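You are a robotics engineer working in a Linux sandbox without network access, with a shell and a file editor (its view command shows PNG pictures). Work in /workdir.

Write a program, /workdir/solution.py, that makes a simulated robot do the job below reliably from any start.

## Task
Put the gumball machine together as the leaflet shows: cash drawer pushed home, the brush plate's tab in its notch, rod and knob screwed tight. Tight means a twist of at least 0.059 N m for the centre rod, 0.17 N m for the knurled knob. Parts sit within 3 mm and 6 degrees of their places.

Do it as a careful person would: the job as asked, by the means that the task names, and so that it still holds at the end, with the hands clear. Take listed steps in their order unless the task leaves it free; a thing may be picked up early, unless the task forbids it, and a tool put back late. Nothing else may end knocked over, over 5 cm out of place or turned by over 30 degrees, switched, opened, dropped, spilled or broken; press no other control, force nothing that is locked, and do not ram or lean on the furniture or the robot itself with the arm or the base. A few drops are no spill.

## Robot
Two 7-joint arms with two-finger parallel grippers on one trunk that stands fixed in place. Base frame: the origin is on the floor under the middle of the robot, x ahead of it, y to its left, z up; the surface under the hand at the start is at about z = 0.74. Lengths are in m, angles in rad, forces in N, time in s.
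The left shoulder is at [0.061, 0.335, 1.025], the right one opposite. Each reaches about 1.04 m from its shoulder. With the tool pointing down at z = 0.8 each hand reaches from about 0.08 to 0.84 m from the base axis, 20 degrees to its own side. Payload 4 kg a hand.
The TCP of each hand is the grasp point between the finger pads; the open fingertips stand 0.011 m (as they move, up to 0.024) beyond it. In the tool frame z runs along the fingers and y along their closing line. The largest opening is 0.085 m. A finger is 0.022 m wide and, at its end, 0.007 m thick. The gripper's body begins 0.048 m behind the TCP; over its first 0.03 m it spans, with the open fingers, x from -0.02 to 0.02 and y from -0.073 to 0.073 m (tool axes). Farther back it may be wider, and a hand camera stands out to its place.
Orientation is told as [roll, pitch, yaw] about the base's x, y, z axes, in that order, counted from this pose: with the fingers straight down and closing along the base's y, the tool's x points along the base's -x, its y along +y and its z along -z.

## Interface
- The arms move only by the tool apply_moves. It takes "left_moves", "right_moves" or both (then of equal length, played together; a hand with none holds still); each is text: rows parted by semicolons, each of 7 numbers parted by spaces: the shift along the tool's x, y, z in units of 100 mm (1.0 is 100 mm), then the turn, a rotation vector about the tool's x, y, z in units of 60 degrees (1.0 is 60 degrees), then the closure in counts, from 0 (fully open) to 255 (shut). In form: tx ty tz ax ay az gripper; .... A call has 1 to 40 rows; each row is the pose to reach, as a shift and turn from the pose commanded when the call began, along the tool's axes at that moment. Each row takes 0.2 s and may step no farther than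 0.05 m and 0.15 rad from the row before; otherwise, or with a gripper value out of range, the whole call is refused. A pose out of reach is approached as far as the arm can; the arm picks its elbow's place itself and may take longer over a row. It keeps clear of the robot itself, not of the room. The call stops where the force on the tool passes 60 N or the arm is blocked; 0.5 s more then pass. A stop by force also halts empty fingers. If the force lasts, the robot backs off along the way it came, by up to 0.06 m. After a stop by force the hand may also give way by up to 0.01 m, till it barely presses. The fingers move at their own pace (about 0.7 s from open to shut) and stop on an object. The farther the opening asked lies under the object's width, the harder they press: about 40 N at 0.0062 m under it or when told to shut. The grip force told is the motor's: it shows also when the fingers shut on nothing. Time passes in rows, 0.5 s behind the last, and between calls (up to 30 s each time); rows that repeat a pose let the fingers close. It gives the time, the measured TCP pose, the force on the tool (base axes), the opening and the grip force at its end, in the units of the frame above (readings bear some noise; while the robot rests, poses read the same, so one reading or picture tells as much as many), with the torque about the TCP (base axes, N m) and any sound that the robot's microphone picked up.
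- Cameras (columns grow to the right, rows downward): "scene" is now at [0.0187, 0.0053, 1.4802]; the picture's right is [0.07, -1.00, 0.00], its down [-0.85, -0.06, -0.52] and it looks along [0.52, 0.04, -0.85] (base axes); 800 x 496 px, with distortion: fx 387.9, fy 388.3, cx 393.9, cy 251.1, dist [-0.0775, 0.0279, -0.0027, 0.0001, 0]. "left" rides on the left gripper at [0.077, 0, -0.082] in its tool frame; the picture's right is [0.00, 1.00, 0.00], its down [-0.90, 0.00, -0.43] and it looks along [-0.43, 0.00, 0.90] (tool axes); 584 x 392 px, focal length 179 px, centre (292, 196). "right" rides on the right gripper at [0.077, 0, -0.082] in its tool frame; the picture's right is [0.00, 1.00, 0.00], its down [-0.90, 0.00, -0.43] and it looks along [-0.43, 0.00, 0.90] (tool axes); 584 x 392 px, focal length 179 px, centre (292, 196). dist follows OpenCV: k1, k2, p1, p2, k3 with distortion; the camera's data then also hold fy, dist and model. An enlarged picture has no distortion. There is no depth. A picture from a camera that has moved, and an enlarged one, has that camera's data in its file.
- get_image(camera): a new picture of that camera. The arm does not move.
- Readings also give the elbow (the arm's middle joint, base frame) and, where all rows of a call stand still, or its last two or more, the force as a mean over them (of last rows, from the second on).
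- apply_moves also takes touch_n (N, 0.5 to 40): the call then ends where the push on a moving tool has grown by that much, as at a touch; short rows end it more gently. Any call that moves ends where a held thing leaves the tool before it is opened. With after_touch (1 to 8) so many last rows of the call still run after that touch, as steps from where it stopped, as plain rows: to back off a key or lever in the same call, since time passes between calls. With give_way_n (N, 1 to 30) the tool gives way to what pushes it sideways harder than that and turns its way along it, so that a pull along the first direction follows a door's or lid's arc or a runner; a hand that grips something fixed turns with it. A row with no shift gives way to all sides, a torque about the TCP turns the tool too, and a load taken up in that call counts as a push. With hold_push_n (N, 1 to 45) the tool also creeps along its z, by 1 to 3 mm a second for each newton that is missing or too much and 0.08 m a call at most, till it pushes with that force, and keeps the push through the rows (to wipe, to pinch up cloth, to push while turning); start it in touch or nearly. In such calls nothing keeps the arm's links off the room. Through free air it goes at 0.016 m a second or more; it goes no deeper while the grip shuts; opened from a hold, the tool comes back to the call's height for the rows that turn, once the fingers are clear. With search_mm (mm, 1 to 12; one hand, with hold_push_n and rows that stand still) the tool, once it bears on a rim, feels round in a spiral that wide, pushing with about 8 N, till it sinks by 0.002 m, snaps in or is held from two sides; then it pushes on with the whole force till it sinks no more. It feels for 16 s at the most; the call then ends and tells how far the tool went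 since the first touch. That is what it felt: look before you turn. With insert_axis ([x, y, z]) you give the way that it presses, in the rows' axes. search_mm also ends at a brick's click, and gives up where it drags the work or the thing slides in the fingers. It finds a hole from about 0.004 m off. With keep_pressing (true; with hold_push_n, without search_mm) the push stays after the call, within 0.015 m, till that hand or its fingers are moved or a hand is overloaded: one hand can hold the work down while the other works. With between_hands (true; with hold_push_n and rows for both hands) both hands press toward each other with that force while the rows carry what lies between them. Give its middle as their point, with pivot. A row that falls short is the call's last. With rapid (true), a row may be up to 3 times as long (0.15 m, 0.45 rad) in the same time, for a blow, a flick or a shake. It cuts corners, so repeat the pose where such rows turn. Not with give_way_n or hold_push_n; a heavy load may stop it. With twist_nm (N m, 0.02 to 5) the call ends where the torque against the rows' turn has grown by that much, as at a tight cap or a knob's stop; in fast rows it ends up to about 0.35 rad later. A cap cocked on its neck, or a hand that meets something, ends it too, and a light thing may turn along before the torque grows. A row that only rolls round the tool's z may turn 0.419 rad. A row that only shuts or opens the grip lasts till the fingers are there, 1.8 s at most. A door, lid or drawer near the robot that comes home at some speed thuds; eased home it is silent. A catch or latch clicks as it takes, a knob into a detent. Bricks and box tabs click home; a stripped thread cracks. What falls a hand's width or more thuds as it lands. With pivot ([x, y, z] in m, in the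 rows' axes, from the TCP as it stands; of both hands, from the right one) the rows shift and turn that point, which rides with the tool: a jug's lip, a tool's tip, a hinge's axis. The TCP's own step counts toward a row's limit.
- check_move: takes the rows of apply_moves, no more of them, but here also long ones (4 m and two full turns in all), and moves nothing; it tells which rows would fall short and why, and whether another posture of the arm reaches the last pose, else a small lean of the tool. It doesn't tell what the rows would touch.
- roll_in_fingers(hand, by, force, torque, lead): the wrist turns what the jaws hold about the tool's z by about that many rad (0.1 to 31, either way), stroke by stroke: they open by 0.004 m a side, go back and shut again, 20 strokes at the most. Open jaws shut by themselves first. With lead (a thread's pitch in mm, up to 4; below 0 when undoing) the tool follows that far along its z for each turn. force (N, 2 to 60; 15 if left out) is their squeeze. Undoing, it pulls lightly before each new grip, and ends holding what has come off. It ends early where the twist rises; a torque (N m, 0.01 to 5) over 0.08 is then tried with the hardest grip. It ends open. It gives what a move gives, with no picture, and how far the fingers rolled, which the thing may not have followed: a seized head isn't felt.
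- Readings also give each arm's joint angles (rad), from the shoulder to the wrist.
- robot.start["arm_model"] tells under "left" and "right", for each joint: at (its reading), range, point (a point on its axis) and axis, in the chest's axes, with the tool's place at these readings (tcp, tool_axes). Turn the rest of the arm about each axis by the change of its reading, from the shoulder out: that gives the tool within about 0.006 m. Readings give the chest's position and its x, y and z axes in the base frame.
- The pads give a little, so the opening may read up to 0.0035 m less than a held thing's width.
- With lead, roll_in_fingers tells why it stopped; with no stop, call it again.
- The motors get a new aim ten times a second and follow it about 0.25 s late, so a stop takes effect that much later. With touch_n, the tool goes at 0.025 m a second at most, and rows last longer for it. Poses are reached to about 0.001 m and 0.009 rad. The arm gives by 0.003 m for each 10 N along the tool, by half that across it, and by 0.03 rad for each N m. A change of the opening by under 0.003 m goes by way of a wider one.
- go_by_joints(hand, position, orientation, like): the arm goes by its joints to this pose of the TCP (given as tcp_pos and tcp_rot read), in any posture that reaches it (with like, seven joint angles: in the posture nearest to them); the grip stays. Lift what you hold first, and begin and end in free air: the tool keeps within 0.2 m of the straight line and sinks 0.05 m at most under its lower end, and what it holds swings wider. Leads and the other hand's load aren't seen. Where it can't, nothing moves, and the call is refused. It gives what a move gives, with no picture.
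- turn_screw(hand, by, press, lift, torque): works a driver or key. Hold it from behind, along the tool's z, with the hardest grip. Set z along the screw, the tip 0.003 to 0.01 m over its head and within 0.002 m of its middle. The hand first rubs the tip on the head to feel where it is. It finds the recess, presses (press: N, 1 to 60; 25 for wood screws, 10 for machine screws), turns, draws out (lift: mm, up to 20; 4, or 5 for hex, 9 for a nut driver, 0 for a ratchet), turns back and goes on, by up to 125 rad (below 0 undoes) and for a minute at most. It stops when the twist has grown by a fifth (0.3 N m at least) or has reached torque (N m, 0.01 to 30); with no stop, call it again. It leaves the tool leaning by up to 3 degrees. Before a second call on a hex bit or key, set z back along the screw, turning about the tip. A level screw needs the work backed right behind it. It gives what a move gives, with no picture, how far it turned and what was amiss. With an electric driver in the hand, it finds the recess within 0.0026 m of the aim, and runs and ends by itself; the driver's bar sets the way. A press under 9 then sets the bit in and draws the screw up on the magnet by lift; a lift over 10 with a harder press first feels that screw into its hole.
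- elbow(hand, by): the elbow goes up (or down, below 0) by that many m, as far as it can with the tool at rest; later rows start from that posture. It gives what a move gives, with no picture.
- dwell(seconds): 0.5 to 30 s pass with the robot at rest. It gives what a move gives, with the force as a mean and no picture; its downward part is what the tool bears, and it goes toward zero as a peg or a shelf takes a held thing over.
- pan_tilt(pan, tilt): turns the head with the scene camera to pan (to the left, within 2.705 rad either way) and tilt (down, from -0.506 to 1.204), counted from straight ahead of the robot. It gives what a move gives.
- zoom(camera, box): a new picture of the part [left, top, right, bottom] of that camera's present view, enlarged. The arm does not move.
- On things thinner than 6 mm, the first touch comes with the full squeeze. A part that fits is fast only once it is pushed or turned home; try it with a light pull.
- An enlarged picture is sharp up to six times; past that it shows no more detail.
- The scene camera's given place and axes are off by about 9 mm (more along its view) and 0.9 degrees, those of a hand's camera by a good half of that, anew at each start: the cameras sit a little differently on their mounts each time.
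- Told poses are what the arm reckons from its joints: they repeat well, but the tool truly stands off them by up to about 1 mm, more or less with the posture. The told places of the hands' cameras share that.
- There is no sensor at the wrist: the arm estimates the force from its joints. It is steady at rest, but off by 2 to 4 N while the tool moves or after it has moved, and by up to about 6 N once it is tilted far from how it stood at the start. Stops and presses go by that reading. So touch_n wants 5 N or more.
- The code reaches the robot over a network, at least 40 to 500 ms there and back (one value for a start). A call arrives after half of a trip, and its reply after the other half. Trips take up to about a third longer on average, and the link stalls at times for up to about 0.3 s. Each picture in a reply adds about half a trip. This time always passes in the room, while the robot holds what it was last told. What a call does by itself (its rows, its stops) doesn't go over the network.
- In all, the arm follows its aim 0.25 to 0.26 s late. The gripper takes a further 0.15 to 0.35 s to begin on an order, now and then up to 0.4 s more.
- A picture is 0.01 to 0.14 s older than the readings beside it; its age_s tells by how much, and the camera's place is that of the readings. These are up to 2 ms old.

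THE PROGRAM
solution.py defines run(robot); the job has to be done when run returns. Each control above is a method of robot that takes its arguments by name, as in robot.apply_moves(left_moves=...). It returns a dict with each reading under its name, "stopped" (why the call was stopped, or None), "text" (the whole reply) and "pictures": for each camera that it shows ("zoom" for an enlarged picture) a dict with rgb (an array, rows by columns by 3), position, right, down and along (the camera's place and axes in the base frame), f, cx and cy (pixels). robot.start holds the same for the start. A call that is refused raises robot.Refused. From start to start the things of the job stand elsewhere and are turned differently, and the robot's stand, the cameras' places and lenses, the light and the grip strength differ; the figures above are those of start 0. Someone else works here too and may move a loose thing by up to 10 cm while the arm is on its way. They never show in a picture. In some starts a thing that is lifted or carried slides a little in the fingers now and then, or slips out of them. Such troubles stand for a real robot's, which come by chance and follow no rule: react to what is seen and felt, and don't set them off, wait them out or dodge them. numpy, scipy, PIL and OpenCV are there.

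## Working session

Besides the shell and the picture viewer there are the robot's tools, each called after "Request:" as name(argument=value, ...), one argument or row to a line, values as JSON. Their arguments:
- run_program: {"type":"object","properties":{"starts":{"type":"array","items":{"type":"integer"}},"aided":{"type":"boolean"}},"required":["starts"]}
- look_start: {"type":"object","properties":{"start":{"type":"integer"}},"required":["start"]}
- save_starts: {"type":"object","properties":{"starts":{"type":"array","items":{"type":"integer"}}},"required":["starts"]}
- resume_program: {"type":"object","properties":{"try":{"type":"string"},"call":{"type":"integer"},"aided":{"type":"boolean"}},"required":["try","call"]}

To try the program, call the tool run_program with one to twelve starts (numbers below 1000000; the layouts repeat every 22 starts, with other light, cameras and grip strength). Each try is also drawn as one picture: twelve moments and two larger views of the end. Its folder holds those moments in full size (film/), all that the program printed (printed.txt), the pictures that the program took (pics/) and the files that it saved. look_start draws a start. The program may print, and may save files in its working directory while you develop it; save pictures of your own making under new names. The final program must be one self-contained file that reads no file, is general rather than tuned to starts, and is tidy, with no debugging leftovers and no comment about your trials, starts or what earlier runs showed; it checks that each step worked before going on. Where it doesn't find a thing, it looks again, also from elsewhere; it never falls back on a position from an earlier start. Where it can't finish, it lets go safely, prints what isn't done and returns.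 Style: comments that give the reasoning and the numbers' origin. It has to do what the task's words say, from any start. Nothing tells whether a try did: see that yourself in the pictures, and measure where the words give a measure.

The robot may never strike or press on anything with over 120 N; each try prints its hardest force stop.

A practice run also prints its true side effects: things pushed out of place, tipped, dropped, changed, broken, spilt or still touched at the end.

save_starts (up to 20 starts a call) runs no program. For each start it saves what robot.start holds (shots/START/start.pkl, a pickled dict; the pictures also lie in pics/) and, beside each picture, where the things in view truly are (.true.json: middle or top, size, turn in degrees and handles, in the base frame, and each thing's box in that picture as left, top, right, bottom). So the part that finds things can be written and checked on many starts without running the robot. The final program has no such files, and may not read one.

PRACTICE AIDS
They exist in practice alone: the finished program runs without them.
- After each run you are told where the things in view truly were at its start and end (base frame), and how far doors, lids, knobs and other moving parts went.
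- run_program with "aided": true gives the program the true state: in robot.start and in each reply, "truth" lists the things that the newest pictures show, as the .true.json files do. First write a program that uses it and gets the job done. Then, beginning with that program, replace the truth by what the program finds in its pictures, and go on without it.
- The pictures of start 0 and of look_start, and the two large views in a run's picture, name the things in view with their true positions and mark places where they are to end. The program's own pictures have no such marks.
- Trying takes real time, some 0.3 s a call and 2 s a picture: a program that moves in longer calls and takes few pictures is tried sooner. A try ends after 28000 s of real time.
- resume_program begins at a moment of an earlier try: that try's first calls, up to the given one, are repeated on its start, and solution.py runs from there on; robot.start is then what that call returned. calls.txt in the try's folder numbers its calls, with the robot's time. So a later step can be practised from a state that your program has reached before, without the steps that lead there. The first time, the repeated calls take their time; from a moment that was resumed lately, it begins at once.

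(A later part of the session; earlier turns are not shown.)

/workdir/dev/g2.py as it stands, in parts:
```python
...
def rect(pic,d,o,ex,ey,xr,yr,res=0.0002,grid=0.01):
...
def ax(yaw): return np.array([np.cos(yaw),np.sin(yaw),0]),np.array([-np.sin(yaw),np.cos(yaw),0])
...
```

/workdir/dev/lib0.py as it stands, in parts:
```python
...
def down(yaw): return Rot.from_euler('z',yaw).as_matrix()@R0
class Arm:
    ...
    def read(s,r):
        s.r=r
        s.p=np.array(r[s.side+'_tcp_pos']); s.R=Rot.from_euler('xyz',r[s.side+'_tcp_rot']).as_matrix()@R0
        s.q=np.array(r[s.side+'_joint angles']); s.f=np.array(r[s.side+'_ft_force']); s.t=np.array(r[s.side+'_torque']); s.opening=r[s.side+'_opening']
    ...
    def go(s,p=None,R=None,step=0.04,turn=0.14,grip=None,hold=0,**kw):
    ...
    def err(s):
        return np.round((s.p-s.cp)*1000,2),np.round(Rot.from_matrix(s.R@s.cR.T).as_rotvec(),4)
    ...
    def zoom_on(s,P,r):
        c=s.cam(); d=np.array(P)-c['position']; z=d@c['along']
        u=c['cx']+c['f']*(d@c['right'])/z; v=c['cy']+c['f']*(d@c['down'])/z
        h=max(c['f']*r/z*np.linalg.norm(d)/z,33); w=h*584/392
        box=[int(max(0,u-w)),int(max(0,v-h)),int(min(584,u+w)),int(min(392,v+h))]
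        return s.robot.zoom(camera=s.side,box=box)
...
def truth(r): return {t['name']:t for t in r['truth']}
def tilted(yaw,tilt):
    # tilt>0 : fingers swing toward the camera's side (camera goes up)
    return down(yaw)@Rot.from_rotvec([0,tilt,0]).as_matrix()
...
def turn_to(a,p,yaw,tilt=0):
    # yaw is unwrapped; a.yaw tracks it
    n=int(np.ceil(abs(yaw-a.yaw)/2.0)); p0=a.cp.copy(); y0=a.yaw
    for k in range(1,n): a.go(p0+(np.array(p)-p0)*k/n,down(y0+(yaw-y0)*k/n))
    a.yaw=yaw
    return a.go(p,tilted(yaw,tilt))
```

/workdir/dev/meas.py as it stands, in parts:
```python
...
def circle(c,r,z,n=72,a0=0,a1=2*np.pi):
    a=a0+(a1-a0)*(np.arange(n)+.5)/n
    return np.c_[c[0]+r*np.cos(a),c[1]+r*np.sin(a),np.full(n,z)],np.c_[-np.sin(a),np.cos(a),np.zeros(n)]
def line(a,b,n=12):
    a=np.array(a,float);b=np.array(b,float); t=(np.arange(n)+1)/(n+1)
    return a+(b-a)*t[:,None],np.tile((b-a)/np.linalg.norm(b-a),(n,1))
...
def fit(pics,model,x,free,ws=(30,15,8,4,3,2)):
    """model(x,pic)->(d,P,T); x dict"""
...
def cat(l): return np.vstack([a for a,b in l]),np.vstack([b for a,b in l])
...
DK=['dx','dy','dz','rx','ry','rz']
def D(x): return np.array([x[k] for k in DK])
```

View /workdir/pics/m1.png

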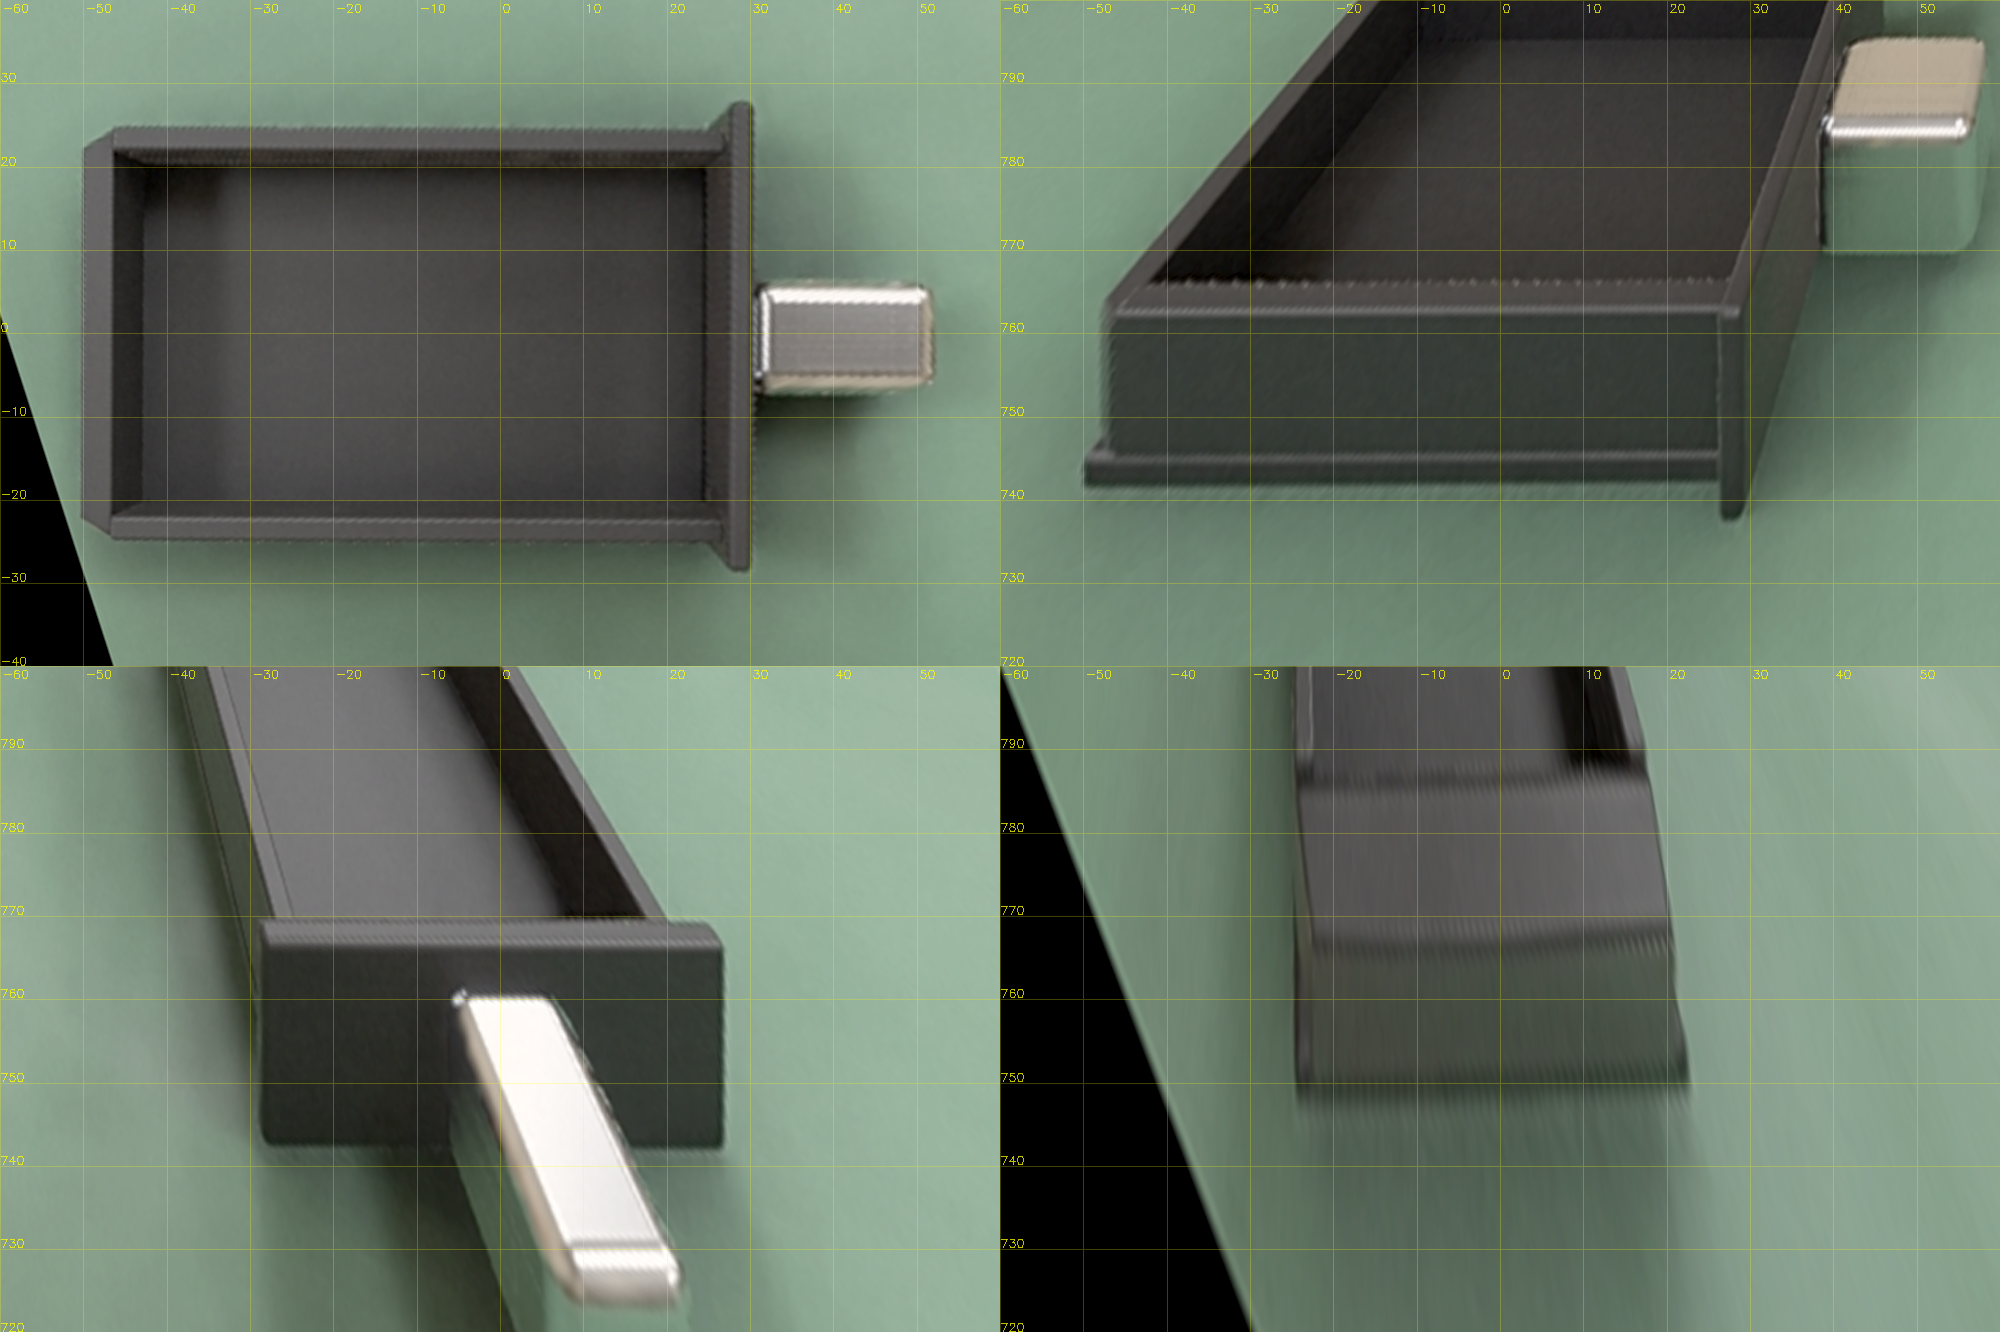

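View /workdir/pics/m2.png

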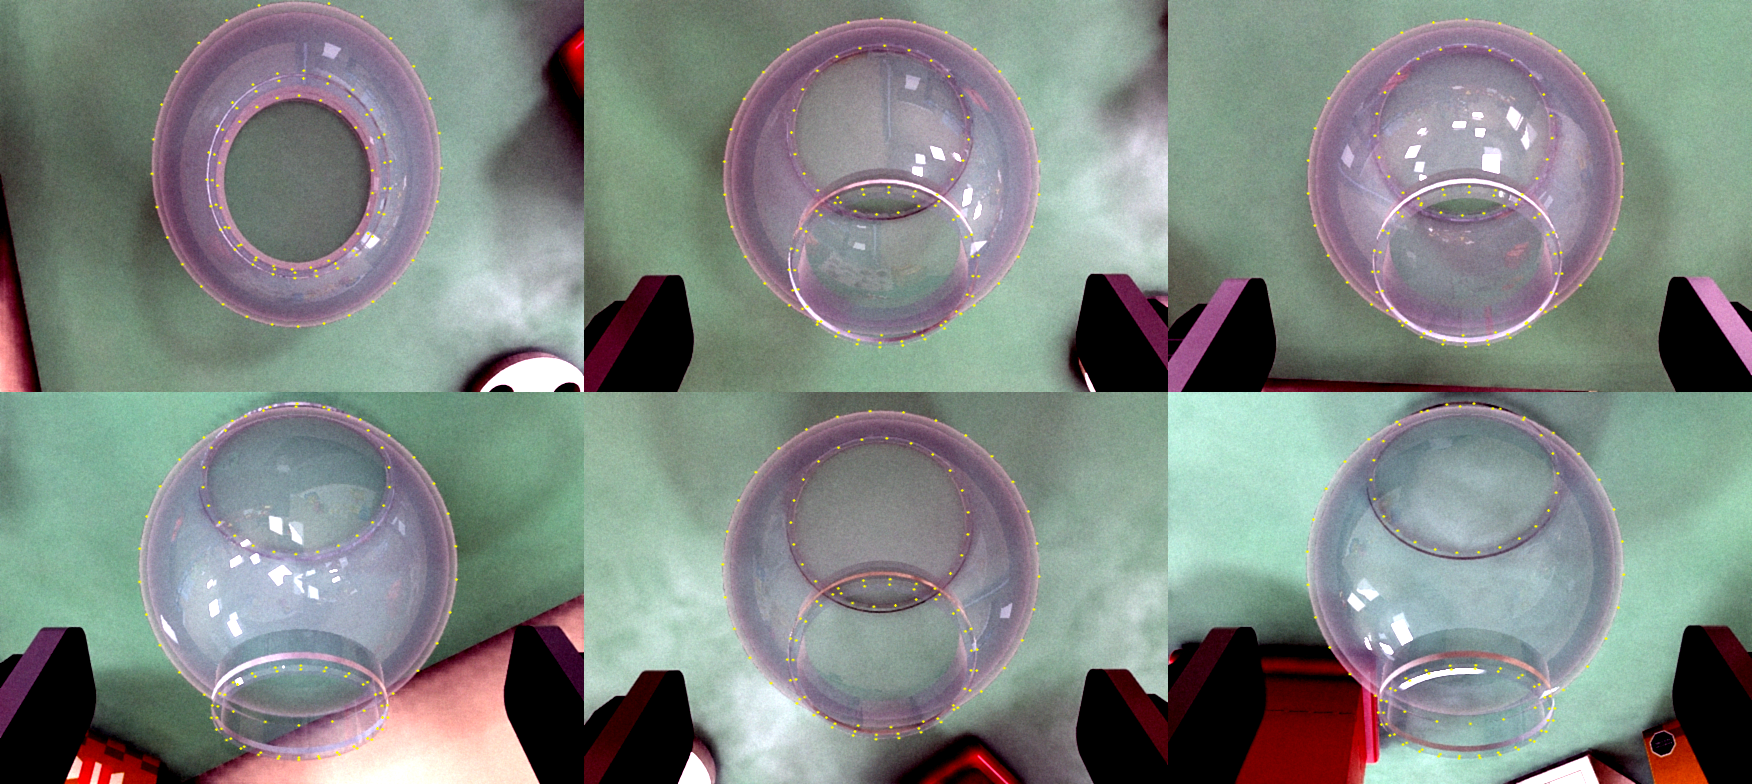

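```bash
cd /workdir/dev; cat > e3.py <<'E'
def run(robot):
    T=truth(robot.start)
    L=Arm(robot,'left'); Rr=Arm(robot,'right'); L.yaw=Rr.yaw=0
    log=[]
    def shot(a,P,r,name):
        z=a.zoom_on(P,r); print(name,z['text'][:5],a.err(),a.q)
        log.append((name,a.side,a.p.copy(),a.R.copy(),z['pictures']['zoom'],truth(z),a.q.copy()))
    def st(n,a=L): print(n,a.r['clock'],a.p,a.f,a.t,a.opening,a.r[a.side+'_grip_force'],a.err(),a.r['stopped'],a.r.get('sound'))
    turn_to(Rr,[0.42,-0.36,1.05],-np.pi/2)
    c=np.array([0.6593,0.1838,0]); by=np.radians(-42); ex=np.array([np.cos(by),np.sin(by),0])
    yaw=by+np.pi
    turn_to(L,c+ex*0.11+[0,0,0.95],yaw)
    L.go(c+ex*0.10+[0,0,0.80],tilted(yaw,-0.3)); shot(L,c+ex*.05+[0,0,.76],.045,'slot')
    L.go(c+ex*0.09+[0,0,0.79],tilted(yaw,-0.5)); shot(L,c+ex*.05+[0,0,.76],.045,'slot')
    L.go(c+ex*0.11+[0,0,0.95],down(yaw))
    turn_to(L,c+[0,0,0.95],yaw)
    for g in (0,30,60,90,120,150,180,200,215,230,255):
        L.go(grip=g); print(g,L.opening,L.r['left_grip_force'],L.r['clock'])
        if g in (0,120,215): log.append(('fingers',g,L.p.copy(),L.R.copy(),robot.zoom(camera='left',box=[170,200,414,364])['pictures']['zoom']))
    L.go(grip=150)
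    L.go(c+[0,0,0.87]); L.go(c+[0,0,0.845],step=0.01,touch_n=8); st('down'); print(L.r['text'])
    L.go(grip=255); st('grip')
    L.read(robot.dwell(seconds=1)); st('dwell')
    L.go(c+[0,0,0.855],step=0.003,hold=3); st('lift')
    shot(L,c+[0,0,.83],.07,'held')
    turn_to(L,c+[0,0,0.855],yaw+1.2); st('turn')
    L.go(c+[0.06,-0.08,0.855],step=0.02); st('move')
    L.go(c+[0.06,-0.08,0.84],step=0.003,touch_n=10); st('set');print(L.r['text'])
    L.go(grip=150)
    L.go(c+[0.06,-0.08,0.95]); shot(L,L.p-[0,0,.12],.07,'after')
    pickle.dump(log,open('log.pkl','wb'))
E
cat lib0.py e3.py > ../solution.py
```

```text
(no output)
```

Request:
run_program(
  starts=[4],
  aided=true,
)

```text
start 4: the program ran to its end; ended at 50 s after 36 calls; force stops 0; side effects: none; picture: runs/005_start4/film.png
truly, at the start (base frame, m): gumball machine body middle [0.655, 0.181, 0.797], turned -42.0 degrees; cash drawer middle [0.51, -0.197, 0.752], turned 179.0 degrees; dispensing wheel middle [0.475, 0.222, 0.753], turned -23.0 degrees; brush plate middle [0.489, 0.076, 0.747], turned 106.0 degrees; machine globe middle [0.589, 0.381, 0.796], turned 111.0 degrees; top ring middle [0.457, -0.074, 0.746], turned 100.0 degrees; machine lid middle [0.623, -0.109, 0.753], turned 3.0 degrees; centre rod middle [0.708, -0.138, 0.819], turned -91.0 degrees; knurled knob middle [0.572, 0.003, 0.749], turned -131.0 degrees
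truly, at the end (base frame, m): gumball machine body middle [0.686, 0.127, 0.797], turned -38.0 degrees; cash drawer middle [0.51, -0.197, 0.752], turned 179.0 degrees; dispensing wheel middle [0.475, 0.222, 0.753], turned -23.0 degrees; brush plate middle [0.489, 0.076, 0.747], turned 106.0 degrees; machine globe middle [0.589, 0.381, 0.796], turned 111.0 degrees; top ring middle [0.457, -0.074, 0.746], turned 100.0 degrees; machine lid middle [0.623, -0.109, 0.753], turned 3.0 degrees; centre rod middle [0.708, -0.138, 0.819], turned -91.0 degrees; knurled knob middle [0.572, 0.003, 0.749], turned -131.0 degrees; leaflet middle [0.944, 0.105, 0.873], turned -85.0 degrees; peg block middle [0.708, -0.138, 0.753], turned -91.0 degrees; toffee carton middle [0.88, 0.425, 0.89], turned -93.0 degrees; toffee carton middle [0.88, 0.425, 0.79], turned -89.0 degrees; toffee carton middle [1.0, 0.425, 0.89], turned -93.0 degrees; gumball refill carton middle [0.88, -0.315, 0.89], turned -91.0 degrees
.2 1.3 1.5] [ 0.   -0.09  0.07] 0.014 27.2 (array([ 0.6,  0.3, -0.4]), array([ 0.0015, -0.0013,  0.0024])) None None
dwell 37.4 [0.6599 0.1841 0.8446] [1.5 1.3 1.4] [ 0.01 -0.02  0.06] 0.014 26.2 (array([ 0.6,  0.3, -0.4]), array([ 0.0015, -0.0013,  0.0024])) None None
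STOP None [-0.0012 -0.0001 -0.01  ]
lift 39.4 [0.6581 0.1837 0.845 ] [ -0.8  -1.3 -17.1] [0.09 0.1  0.1 ] 0.014 26.9 (array([0., 0., 0.]), array([0., 0., 0.])) None None
held 1.83  (array([0., 0., 0.]), array([0., 0., 0.])) [ 0.23   0.906 -0.019  1.089  0.017  1.152  0.483]
STOP None [0.0003 0.001  0.0047]
turn 42.1 [0.6596 0.1848 0.8597] [ -3.5   0.4 -10.6] [ 0.21  0.14 -0.02] 0.014 26.4 (array([0., 0., 0.]), array([0., 0., 0.])) None None
STOP None [0.0018 0.0026 0.0193]
move 44.1 [0.7211 0.1064 0.8743] [-6.   8.5 11.5] [ 0.23  0.38 -0.04] 0.0151 27.1 (array([0., 0., 0.]), array([0., 0., 0.])) None None
STOP stopped in row 4 (left hand): the force on the tool changed by as much as was asked; the commanded pose now lies on the row's line, as far along as the tool got [0.0006 0.0034 0.0342]
set 45.6 [0.7199 0.1072 0.8742] [-4.2  4.6 -3.6] [ 0.14  0.32 -0.07] 0.0149 27.3 (array([0., 0., 0.]), array([0., 0., 0.])) stopped in row 4 (left hand): the force on the tool changed by as much as was asked; the commanded pose now lies on the row's line, as far along as the tool got None
clock: 45.6
left_tcp_pos: [0.7199, 0.1072, 0.8742]
left_tcp_rot: [-0.004, 0.011, -2.665]
left_ft_force: [-4.2, 4.6, -3.6]
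left_torque: [0.14, 0.32, -0.07]
left_opening: 0.0149
left_grip_force: 27.3
left_joint angles: [0.384, 1.134, 0.258, 0.501, -0.225, 1.517, -0.738]
left_elbow: [0.416, 0.1921, 1.201]
right_tcp_pos: [0.4202, -0.36, 1.0505]
right_tcp_rot: [-0.002, 0.002, -1.571]
right_ft_force: [1.6, -0.2, 0.1]
right_torque: [0.09, 0.21, 0.13]
right_opening: 0.0853
right_grip_force: 0.0
right_joint angles: [0.278, 0.138, 0.424, 1.707, -0.059, 1.312, 1.73]
right_elbow: [0.12, -0.319, 1.4409]
left joints allow a turn about the tool's z of: [3.84, -2.443]
chest position: [-0.0, 0.0002, 1.0248]
chest axes: [[1.0, 0.0, 0.0], [0.0, 1.0, -0.0001], [0.0, 0.0001, 1.0]]
head pan, tilt: [0.229, 0.902]
stopped in row 4 (left hand): the force on the tool changed by as much as was asked; the commanded pose now lies on the row's line, as far along as the tool got
STOP None [0.0003 0.0032 0.0041]
STOP None [-0.0001 -0.0061 -0.0044]
after 3.35  (array([0., 0., 0.]), array([0., 0., 0.])) [ 0.354  1.175  0.248  0.173 -0.237  1.789 -0.784]
```

```bash
cd /workdir; cat runs/005_start4/printed.txt | cut -c1-260 | grep -v "^left_\|^right_\|^chest\|^head"; python3 - <<'E'
import cv2,numpy as np,pickle
log=pickle.load(open('runs/005_start4/log.pkl','rb'))
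ims=[cv2.resize(l[4]['rgb'][:,:,::-1],(584,392)) for l in log]
for l in log:
    if len(l)>5: print(l[0],[t for n,t in l[5].items() if 'body' in n])
while len(ims)%3: ims.append(ims[0]*0)
cv2.imwrite('pics/m1.png',np.vstack([np.hstack(ims[i:i+3]) for i in range(0,len(ims),3)]))
E
```

```text
STOP None [-0.0166  0.01    0.0027]
STOP None [-0.01    0.0033  0.1427]
slot 5.94  (array([0., 0., 0.]), array([0., 0., 0.])) [ 0.307  1.239 -0.009  0.042  0.016  1.871  0.553]
STOP None [-0.0031 -0.0023  0.1472]
slot 5.90  (array([0., 0., 0.]), array([0., 0., 0.])) [0.311 1.246 0.007 0.042 0.01  1.873 0.545]
STOP None [-0.0172  0.0099 -0.0111]
0 0.0853 0.0 16.9
30 0.0753 0.0 18.6
60 0.0651 0.0 19.9
90 0.0551 0.1 21.1
120 0.0451 0.0 22.4
150 0.0351 0.0 23.9
180 0.0251 0.1 25.0
200 0.0184 0.1 26.2
215 0.0132 0.1 27.3
230 0.0081 0.0 28.8
255 0.0 20.4 30.0
down 34.2 [0.6588 0.183  0.8441] [ 0.1 -0.4  0.8] [0.05 0.14 0.11] 0.0348 0.1 (array([-0.5, -0.8, -0.9]), array([0.0013, 0.0015, 0.0024])) None None
clock: 34.2
left joints allow a turn about the tool's z of: [2.967, -4.014]
grip 35.7 [0.6599 0.1841 0.8446] [1.2 1.3 1.5] [ 0.   -0.09  0.07] 0.014 27.2 (array([ 0.6,  0.3, -0.4]), array([ 0.0015, -0.0013,  0.0024])) None None
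dwell 37.4 [0.6599 0.1841 0.8446] [1.5 1.3 1.4] [ 0.01 -0.02  0.06] 0.014 26.2 (array([ 0.6,  0.3, -0.4]), array([ 0.0015, -0.0013,  0.0024])) None None
STOP None [-0.0012 -0.0001 -0.01  ]
lift 39.4 [0.6581 0.1837 0.845 ] [ -0.8  -1.3 -17.1] [0.09 0.1  0.1 ] 0.014 26.9 (array([0., 0., 0.]), array([0., 0., 0.])) None None
held 1.83  (array([0., 0., 0.]), array([0., 0., 0.])) [ 0.23   0.906 -0.019  1.089  0.017  1.152  0.483]
STOP None [0.0003 0.001  0.0047]
turn 42.1 [0.6596 0.1848 0.8597] [ -3.5   0.4 -10.6] [ 0.21  0.14 -0.02] 0.014 26.4 (array([0., 0., 0.]), array([0., 0., 0.])) None None
STOP None [0.0018 0.0026 0.0193]
move 44.1 [0.7211 0.1064 0.8743] [-6.   8.5 11.5] [ 0.23  0.38 -0.04] 0.0151 27.1 (array([0., 0., 0.]), array([0., 0., 0.])) None None
STOP stopped in row 4 (left hand): the force on the tool changed by as much as was asked; the commanded pose now lies on the row's line, as far along as the tool got [0.0006 0.0034 0.0342]
set 45.6 [0.7199 0.1072 0.8742] [-4.2  4.6 -3.6] [ 0.14  0.32 -0.07] 0.0149 27.3 (array([0., 0., 0.]), array([0., 0., 0.])) stopped in row 4 (left hand): the force on the tool changed by as much as was asked; the commanded pose now lies on the row's line, as f
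clock: 45.6
left joints allow a turn about the tool's z of: [3.84, -2.443]
stopped in row 4 (left hand): the force on the tool changed by as much as was asked; the commanded pose now lies on the row's line, as far along as the tool got
STOP None [0.0003 0.0032 0.0041]
STOP None [-0.0001 -0.0061 -0.0044]
after 3.35  (array([0., 0., 0.]), array([0., 0., 0.])) [ 0.354  1.175  0.248  0.173 -0.237  1.789 -0.784]
slot [{'name': 'gumball machine body', 'centre': [0.655, 0.181, 0.797], 'size': [0.116, 0.128, 0.114], 'yaw': -42.0, 'tilt': 0, 'foot_top_z': [0.74, 0.854]}]
slot [{'name': 'gumball machine body', 'centre': [0.655, 0.181, 0.797], 'size': [0.116, 0.128, 0.114], 'yaw': -42.0, 'tilt': 0, 'foot_top_z': [0.74, 0.854]}]
held [{'name': 'gumball machine body', 'centre': [0.653, 0.18, 0.797], 'size': [0.116, 0.128, 0.114], 'yaw': -42.0, 'tilt': 0, 'foot_top_z': [0.74, 0.854]}]
after [{'name': 'gumball machine body', 'centre': [0.686, 0.127, 0.797], 'size': [0.116, 0.128, 0.114], 'yaw': -38.0, 'tilt': 0, 'foot_top_z': [0.74, 0.854]}]
```

View /workdir/pics/m1.png

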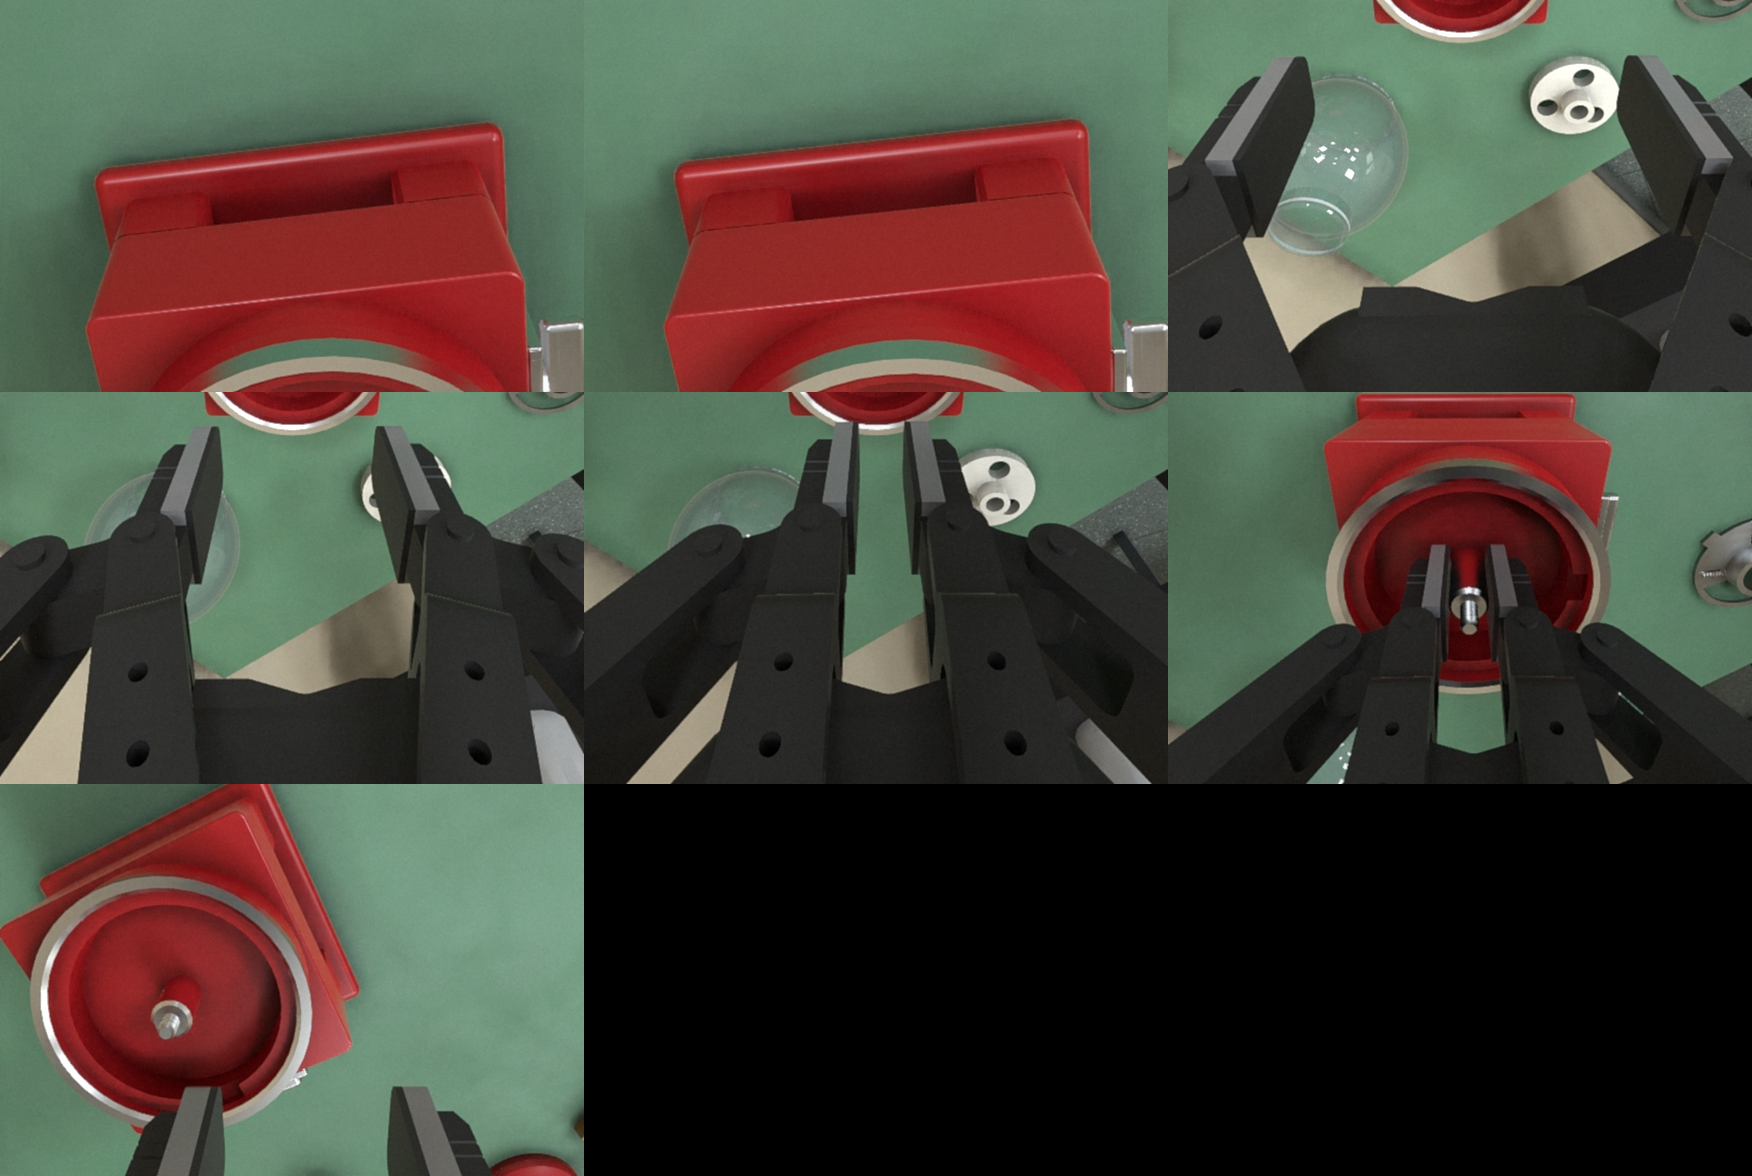

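```bash
cd /workdir/dev; cat > e4.py <<'E'
def run(robot):
    T=truth(robot.start)
    L=Arm(robot,'left'); Rr=Arm(robot,'right'); L.yaw=Rr.yaw=0
    log=[]
    def shot(a,P,r,name):
        z=a.zoom_on(P,r); print(name,z['text'][:5],a.err(),a.q)
        log.append((name,a.side,a.p.copy(),a.R.copy(),z['pictures']['zoom'],L.p.copy(),L.R.copy(),Rr.p.copy(),Rr.R.copy()))
    turn_to(Rr,[0.33,-0.34,1.13],-np.pi)
    t=T['gumball machine body']; by=np.radians(t['yaw']); ex,ey=np.array([np.cos(by),np.sin(by),0]),np.array([-np.sin(by),np.cos(by),0])
    c=np.array(t['centre'])*[1,1,0]+0.006*ey
    yaw=by+np.pi-2*np.pi+2*np.pi
    yaw=(by+np.pi)%(2*np.pi)
    turn_to(L,c+ex*0.10+[0,0,0.95],yaw)
    L.go(grip=200)
    L.go(c+ex*0.10+[0,0,0.82],tilted(yaw,-0.3)); shot(L,c+ex*.05+[0,0,.76],.045,'slot')
    L.go(c+ex*0.09+[0,0,0.805],tilted(yaw,-0.55)); shot(L,c+ex*.05+[0,0,.76],.045,'slot')
    L.go(c+ex*0.10+[0,0,0.95],down(yaw))
    for dy in (0.8,1.6,2.6):
        turn_to(L,c+[0,0,0.90],yaw+dy); shot(L,c+[0,0,.82],.075,'body')
    turn_to(L,c+[0,0,0.93],yaw+2.6,0.3); shot(L,c+[0,0,.82],.075,'body')
    # small steps
    turn_to(L,c+[0,0,0.90],yaw+2.6)
    for k in range(3):
        print('rest',L.r['clock'],L.err(),L.f); L.read(robot.dwell(seconds=0.5))
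    for d in ([.3,0,0],[.3,0,0],[.3,0,0],[-.3,0,0],[-.3,0,0],[-.3,0,0],[0,.5,0],[0,.5,0],[0,-.5,0],[0,-.5,0],[0,0,-5],[0,0,-5],[0,0,5],[0,0,20],[0,0,-20]):
        L.go(L.cp+np.array(d)/1000,step=0.005); print(d,L.r['clock'],L.err(),L.f)
    for k in range(3):
        L.read(robot.dwell(seconds=1)); print('rest',L.r['clock'],L.err(),L.f)
    # hand shape, seen by the scene camera
    robot.pan_tilt(pan=0,tilt=0.6)
    for yaw,g in ((np.pi/2,0),(np.pi,0),(np.pi,200),(np.pi/2,200)):
        turn_to(L,[0.5,0.0,1.15],yaw); L.go(grip=g)
        z=robot.zoom(camera='scene',box=[250,60,550,290])
        log.append(('hand','scene',L.p.copy(),L.R.copy(),z['pictures']['zoom']))
    pickle.dump(log,open('log.pkl','wb'))
E
cat lib0.py e4.py > ../solution.py
```

```text
(no output)
```

Request:
run_program(
  starts=[9],
  aided=true,
)

```text
start 9: the program ran to its end; ended at 78 s after 53 calls; force stops 0; side effects: none; picture: runs/006_start9/film.png
truly, at the start (base frame, m): gumball machine body middle [0.518, 0.087, 0.797], turned -110.0 degrees; cash drawer middle [0.565, -0.241, 0.752], turned 133.0 degrees; dispensing wheel middle [0.531, 0.247, 0.753], turned 89.0 degrees; brush plate middle [0.464, 0.35, 0.747], turned 92.0 degrees; machine globe middle [0.692, 0.161, 0.796], turned 96.0 degrees; top ring middle [0.711, -0.026, 0.746], turned 88.0 degrees; machine lid middle [0.704, -0.266, 0.753], turned 155.0 degrees; centre rod middle [0.59, -0.058, 0.819], turned -120.0 degrees; knurled knob middle [0.753, -0.134, 0.749], turned -145.0 degrees; peg block middle [0.59, -0.058, 0.753], turned -120.0 degrees
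truly, at the end (base frame, m): gumball machine body middle [0.518, 0.087, 0.797], turned -110.0 degrees; cash drawer middle [0.565, -0.241, 0.752], turned 133.0 degrees; dispensing wheel middle [0.531, 0.247, 0.753], turned 89.0 degrees; brush plate middle [0.464, 0.35, 0.747], turned 92.0 degrees; machine globe middle [0.692, 0.161, 0.796], turned 96.0 degrees; top ring middle [0.711, -0.026, 0.746], turned 88.0 degrees; machine lid middle [0.704, -0.266, 0.753], turned 155.0 degrees; centre rod middle [0.59, -0.058, 0.819], turned -120.0 degrees; knurled knob middle [0.753, -0.134, 0.749], turned -145.0 degrees; peg block middle [0.59, -0.058, 0.753], turned -120.0 degrees
018,  0.0043])) [ 0.304  0.663 -0.307  1.436  0.215  1.075  0.463]
body 2.61  (array([-0.24, -0.05, -0.4 ]), array([-0.0028,  0.0009,  0.0003])) [ 0.421  0.641 -0.103  1.445  0.068  1.058 -0.216]
body 2.60  (array([ 0.16, -0.25, -0.8 ]), array([-0.0016, -0.0013, -0.0025])) [ 0.576  0.637  0.155  1.452 -0.106  1.059 -1.075]
body 3.14  (array([ 0.66,  0.45, -0.3 ]), array([-0.0027,  0.0003,  0.0019])) [ 0.848  0.565  0.311  1.543  0.147  0.97  -1.351]
rest 28.7 (array([-0.24,  0.25, -0.6 ]), array([ 0.0013, -0.0016, -0.0015])) [-0.6  0.9  0. ]
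rest 30.0 (array([-0.24,  0.15, -0.6 ]), array([-0.0003, -0.0028, -0.0015])) [-0.4  0.4 -0.6]
rest 31.3 (array([-0.24,  0.15, -0.6 ]), array([-0.0003, -0.0028, -0.0015])) [-0.3  0.1 -0.3]
[0.3, 0, 0] 34.4 (array([-0.54,  0.15, -0.6 ]), array([-0.0003, -0.0028, -0.0015])) [-0.2 -0.6  0. ]
[0.3, 0, 0] 35.4 (array([-0.24, -0.15,  0.1 ]), array([-0.0003, -0.0028, -0.0015])) [0.3 0.1 0.2]
[0.3, 0, 0] 36.5 (array([-0.54, -0.15,  0.1 ]), array([-0.0003, -0.0028, -0.0015])) [0.5 0.4 0.5]
[-0.3, 0, 0] 37.6 (array([-0.24, -0.15,  0.1 ]), array([-0.0003, -0.0028, -0.0015])) [1.  0.7 0.9]
[-0.3, 0, 0] 38.6 (array([ 0.06, -0.15,  0.1 ]), array([-0.0003, -0.0028, -0.0015])) [0.4 0.8 0.5]
[-0.3, 0, 0] 39.6 (array([ 0.36, -0.15,  0.1 ]), array([-0.0003, -0.0028, -0.0015])) [0.1 0.6 0.3]
[0, 0.5, 0] 40.6 (array([0.56, 0.35, 0.  ]), array([ 0.0013, -0.0016, -0.0015])) [ 0.1  0.5 -0.1]
[0, 0.5, 0] 41.6 (array([ 0.56, -0.15,  0.3 ]), array([-0.0003, -0.0028, -0.0015])) [-0.4 -0.1 -0.7]
[0, -0.5, 0] 42.7 (array([0.56, 0.35, 0.2 ]), array([-0.0003, -0.0028, -0.0015])) [-0.4  0.1 -0.6]
[0, -0.5, 0] 43.7 (array([ 0.46, -0.25,  0.4 ]), array([-0.0003, -0.0028, -0.0015])) [-1.4 -0.3 -1. ]
[0, 0, -5] 44.9 (array([-0.04, -0.05,  0.2 ]), array([ 0.    ,  0.    , -0.0015])) [-0.2  0.   0.6]
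[0, 0, -5] 46.1 (array([ 0.36, -0.05,  0.6 ]), array([-0.0003, -0.0028, -0.0015])) [-1.3  0.7  1.4]
[0, 0, 5] 47.3 (array([0.16, 0.05, 0.3 ]), array([-0.0003, -0.0028, -0.0015])) [ 0.2  0.  -0.5]
[0, 0, 20] 49.2 (array([-0.04,  0.15,  0.3 ]), array([-0.0003, -0.0028, -0.0015])) [-0.3  0.5  0.1]
[0, 0, -20] 51.0 (array([ 0.16,  0.25, -0.2 ]), array([ 0.    ,  0.    , -0.0015])) [-0.6 -0.1  0.6]
rest 52.8 (array([0.36, 0.25, 0.1 ]), array([-0.0003, -0.0028, -0.0015])) [-1.4 -1.   0.8]
rest 54.6 (array([0.26, 0.25, 0.1 ]), array([-0.0003, -0.0028, -0.0015])) [-0.3  0.2  0.2]
rest 56.5 (array([0.36, 0.25, 0.1 ]), array([-0.0003, -0.0028, -0.0015])) [-0.7 -0.3  0.4]
```

```bash
cd /workdir/dev; cat > g5.py <<'E'
from g2 import *
log=pickle.load(open('../runs/006_start9/log.pkl','rb'))
B=[l[4] for l in log if l[0]=='body']; S=[l[4] for l in log if l[0]=='slot']
ex,ey=ax(np.radians(-110)); c=np.array([.518,.087,0])+.006*ey
x={k:0 for k in DK}; x.update(x=c[0],y=c[1],dz0=0,yaw=np.radians(-110))
def box(x,h,z,n=12):
    ex,ey=ax(x['yaw']); o=np.array([x['x'],x['y'],z]); c=[o+a*h*ex+b*h*ey for a,b in((-1,-1),(1,-1),(1,1),(-1,1))]
    return [line(c[i],c[(i+1)%4],n) for i in range(4)]
def m(x,p): return (D(x),*cat([circle((x['x'],x['y']),r,z+x['dz0'],n) for r,z,n in((.048,.8407,72),(.0427,.839,72))]))
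x=fit(B,m,x,['x','y','dx','dy','dz'],(40,20,10))
def m(x,p): return (D(x),*cat([circle((x['x'],x['y']),r,z+x['dz0'],n) for r,z,n in((.048,.8407,72),(.0427,.839,72),(.0373,.8337,72),(.007,.8422,24))]+box(x,.0496,.817+x['dz0'])+box(x,.0575,.749+x['dz0'])))
x=fit(B,m,x,['x','y','yaw','dz0']+DK,(8,5,3,2))
ex,ey=ax(x['yaw']); o=np.array([x['x'],x['y'],0]); d=D(x)
a=rect(S[1],d,o+.05*ex,ey,[0,0,1],(-.06,.06),(.725,.805),.00012)
b=rect(S[1],d,o+[0,0,.75],ey,-ex,(-.06,.06),(-.07,.01),.00012)
e=rect(B[2],d,o+[0,0,.8337],ex,ey,(-.06,.06),(-.075,.005),.00012)
f=rect(B[2],d,o-.053*ey,ex,[0,0,1],(-.06,.06),(.745,.825),.00012)
H=lambda l:np.hstack([i[:666,:1000] for i in l])
cv2.imwrite('../pics/m1.png',np.vstack([H([a,b]),H([e,f])]))
out=[]
for l in log:
    if l[0]=='hand':
        p,R=l[2],l[3]
        v=R[:,0] if abs(R[1,0])>.7 else R[:,1]
        out.append(rect(l[4],np.zeros(6),p,v*np.sign(-v[1]),[0,0,1],(-.12,.12),(-.04,.26),.0005,.02))
cv2.imwrite('../pics/m2.png',np.hstack(out))
E
python3 g5.py
```

```text
med res px 3.30 n=468 x=524.67 y=89.06 dx=1.76 dy=0.66 dz=-6.30
med res px 0.51 n=428 x=525.79 y=89.28 yaw=-1943.27 dz0=-6.65 dx=0.80 dy=-3.18 dz=1.04 rx=-3.03 ry=4.43 rz=21.08
```

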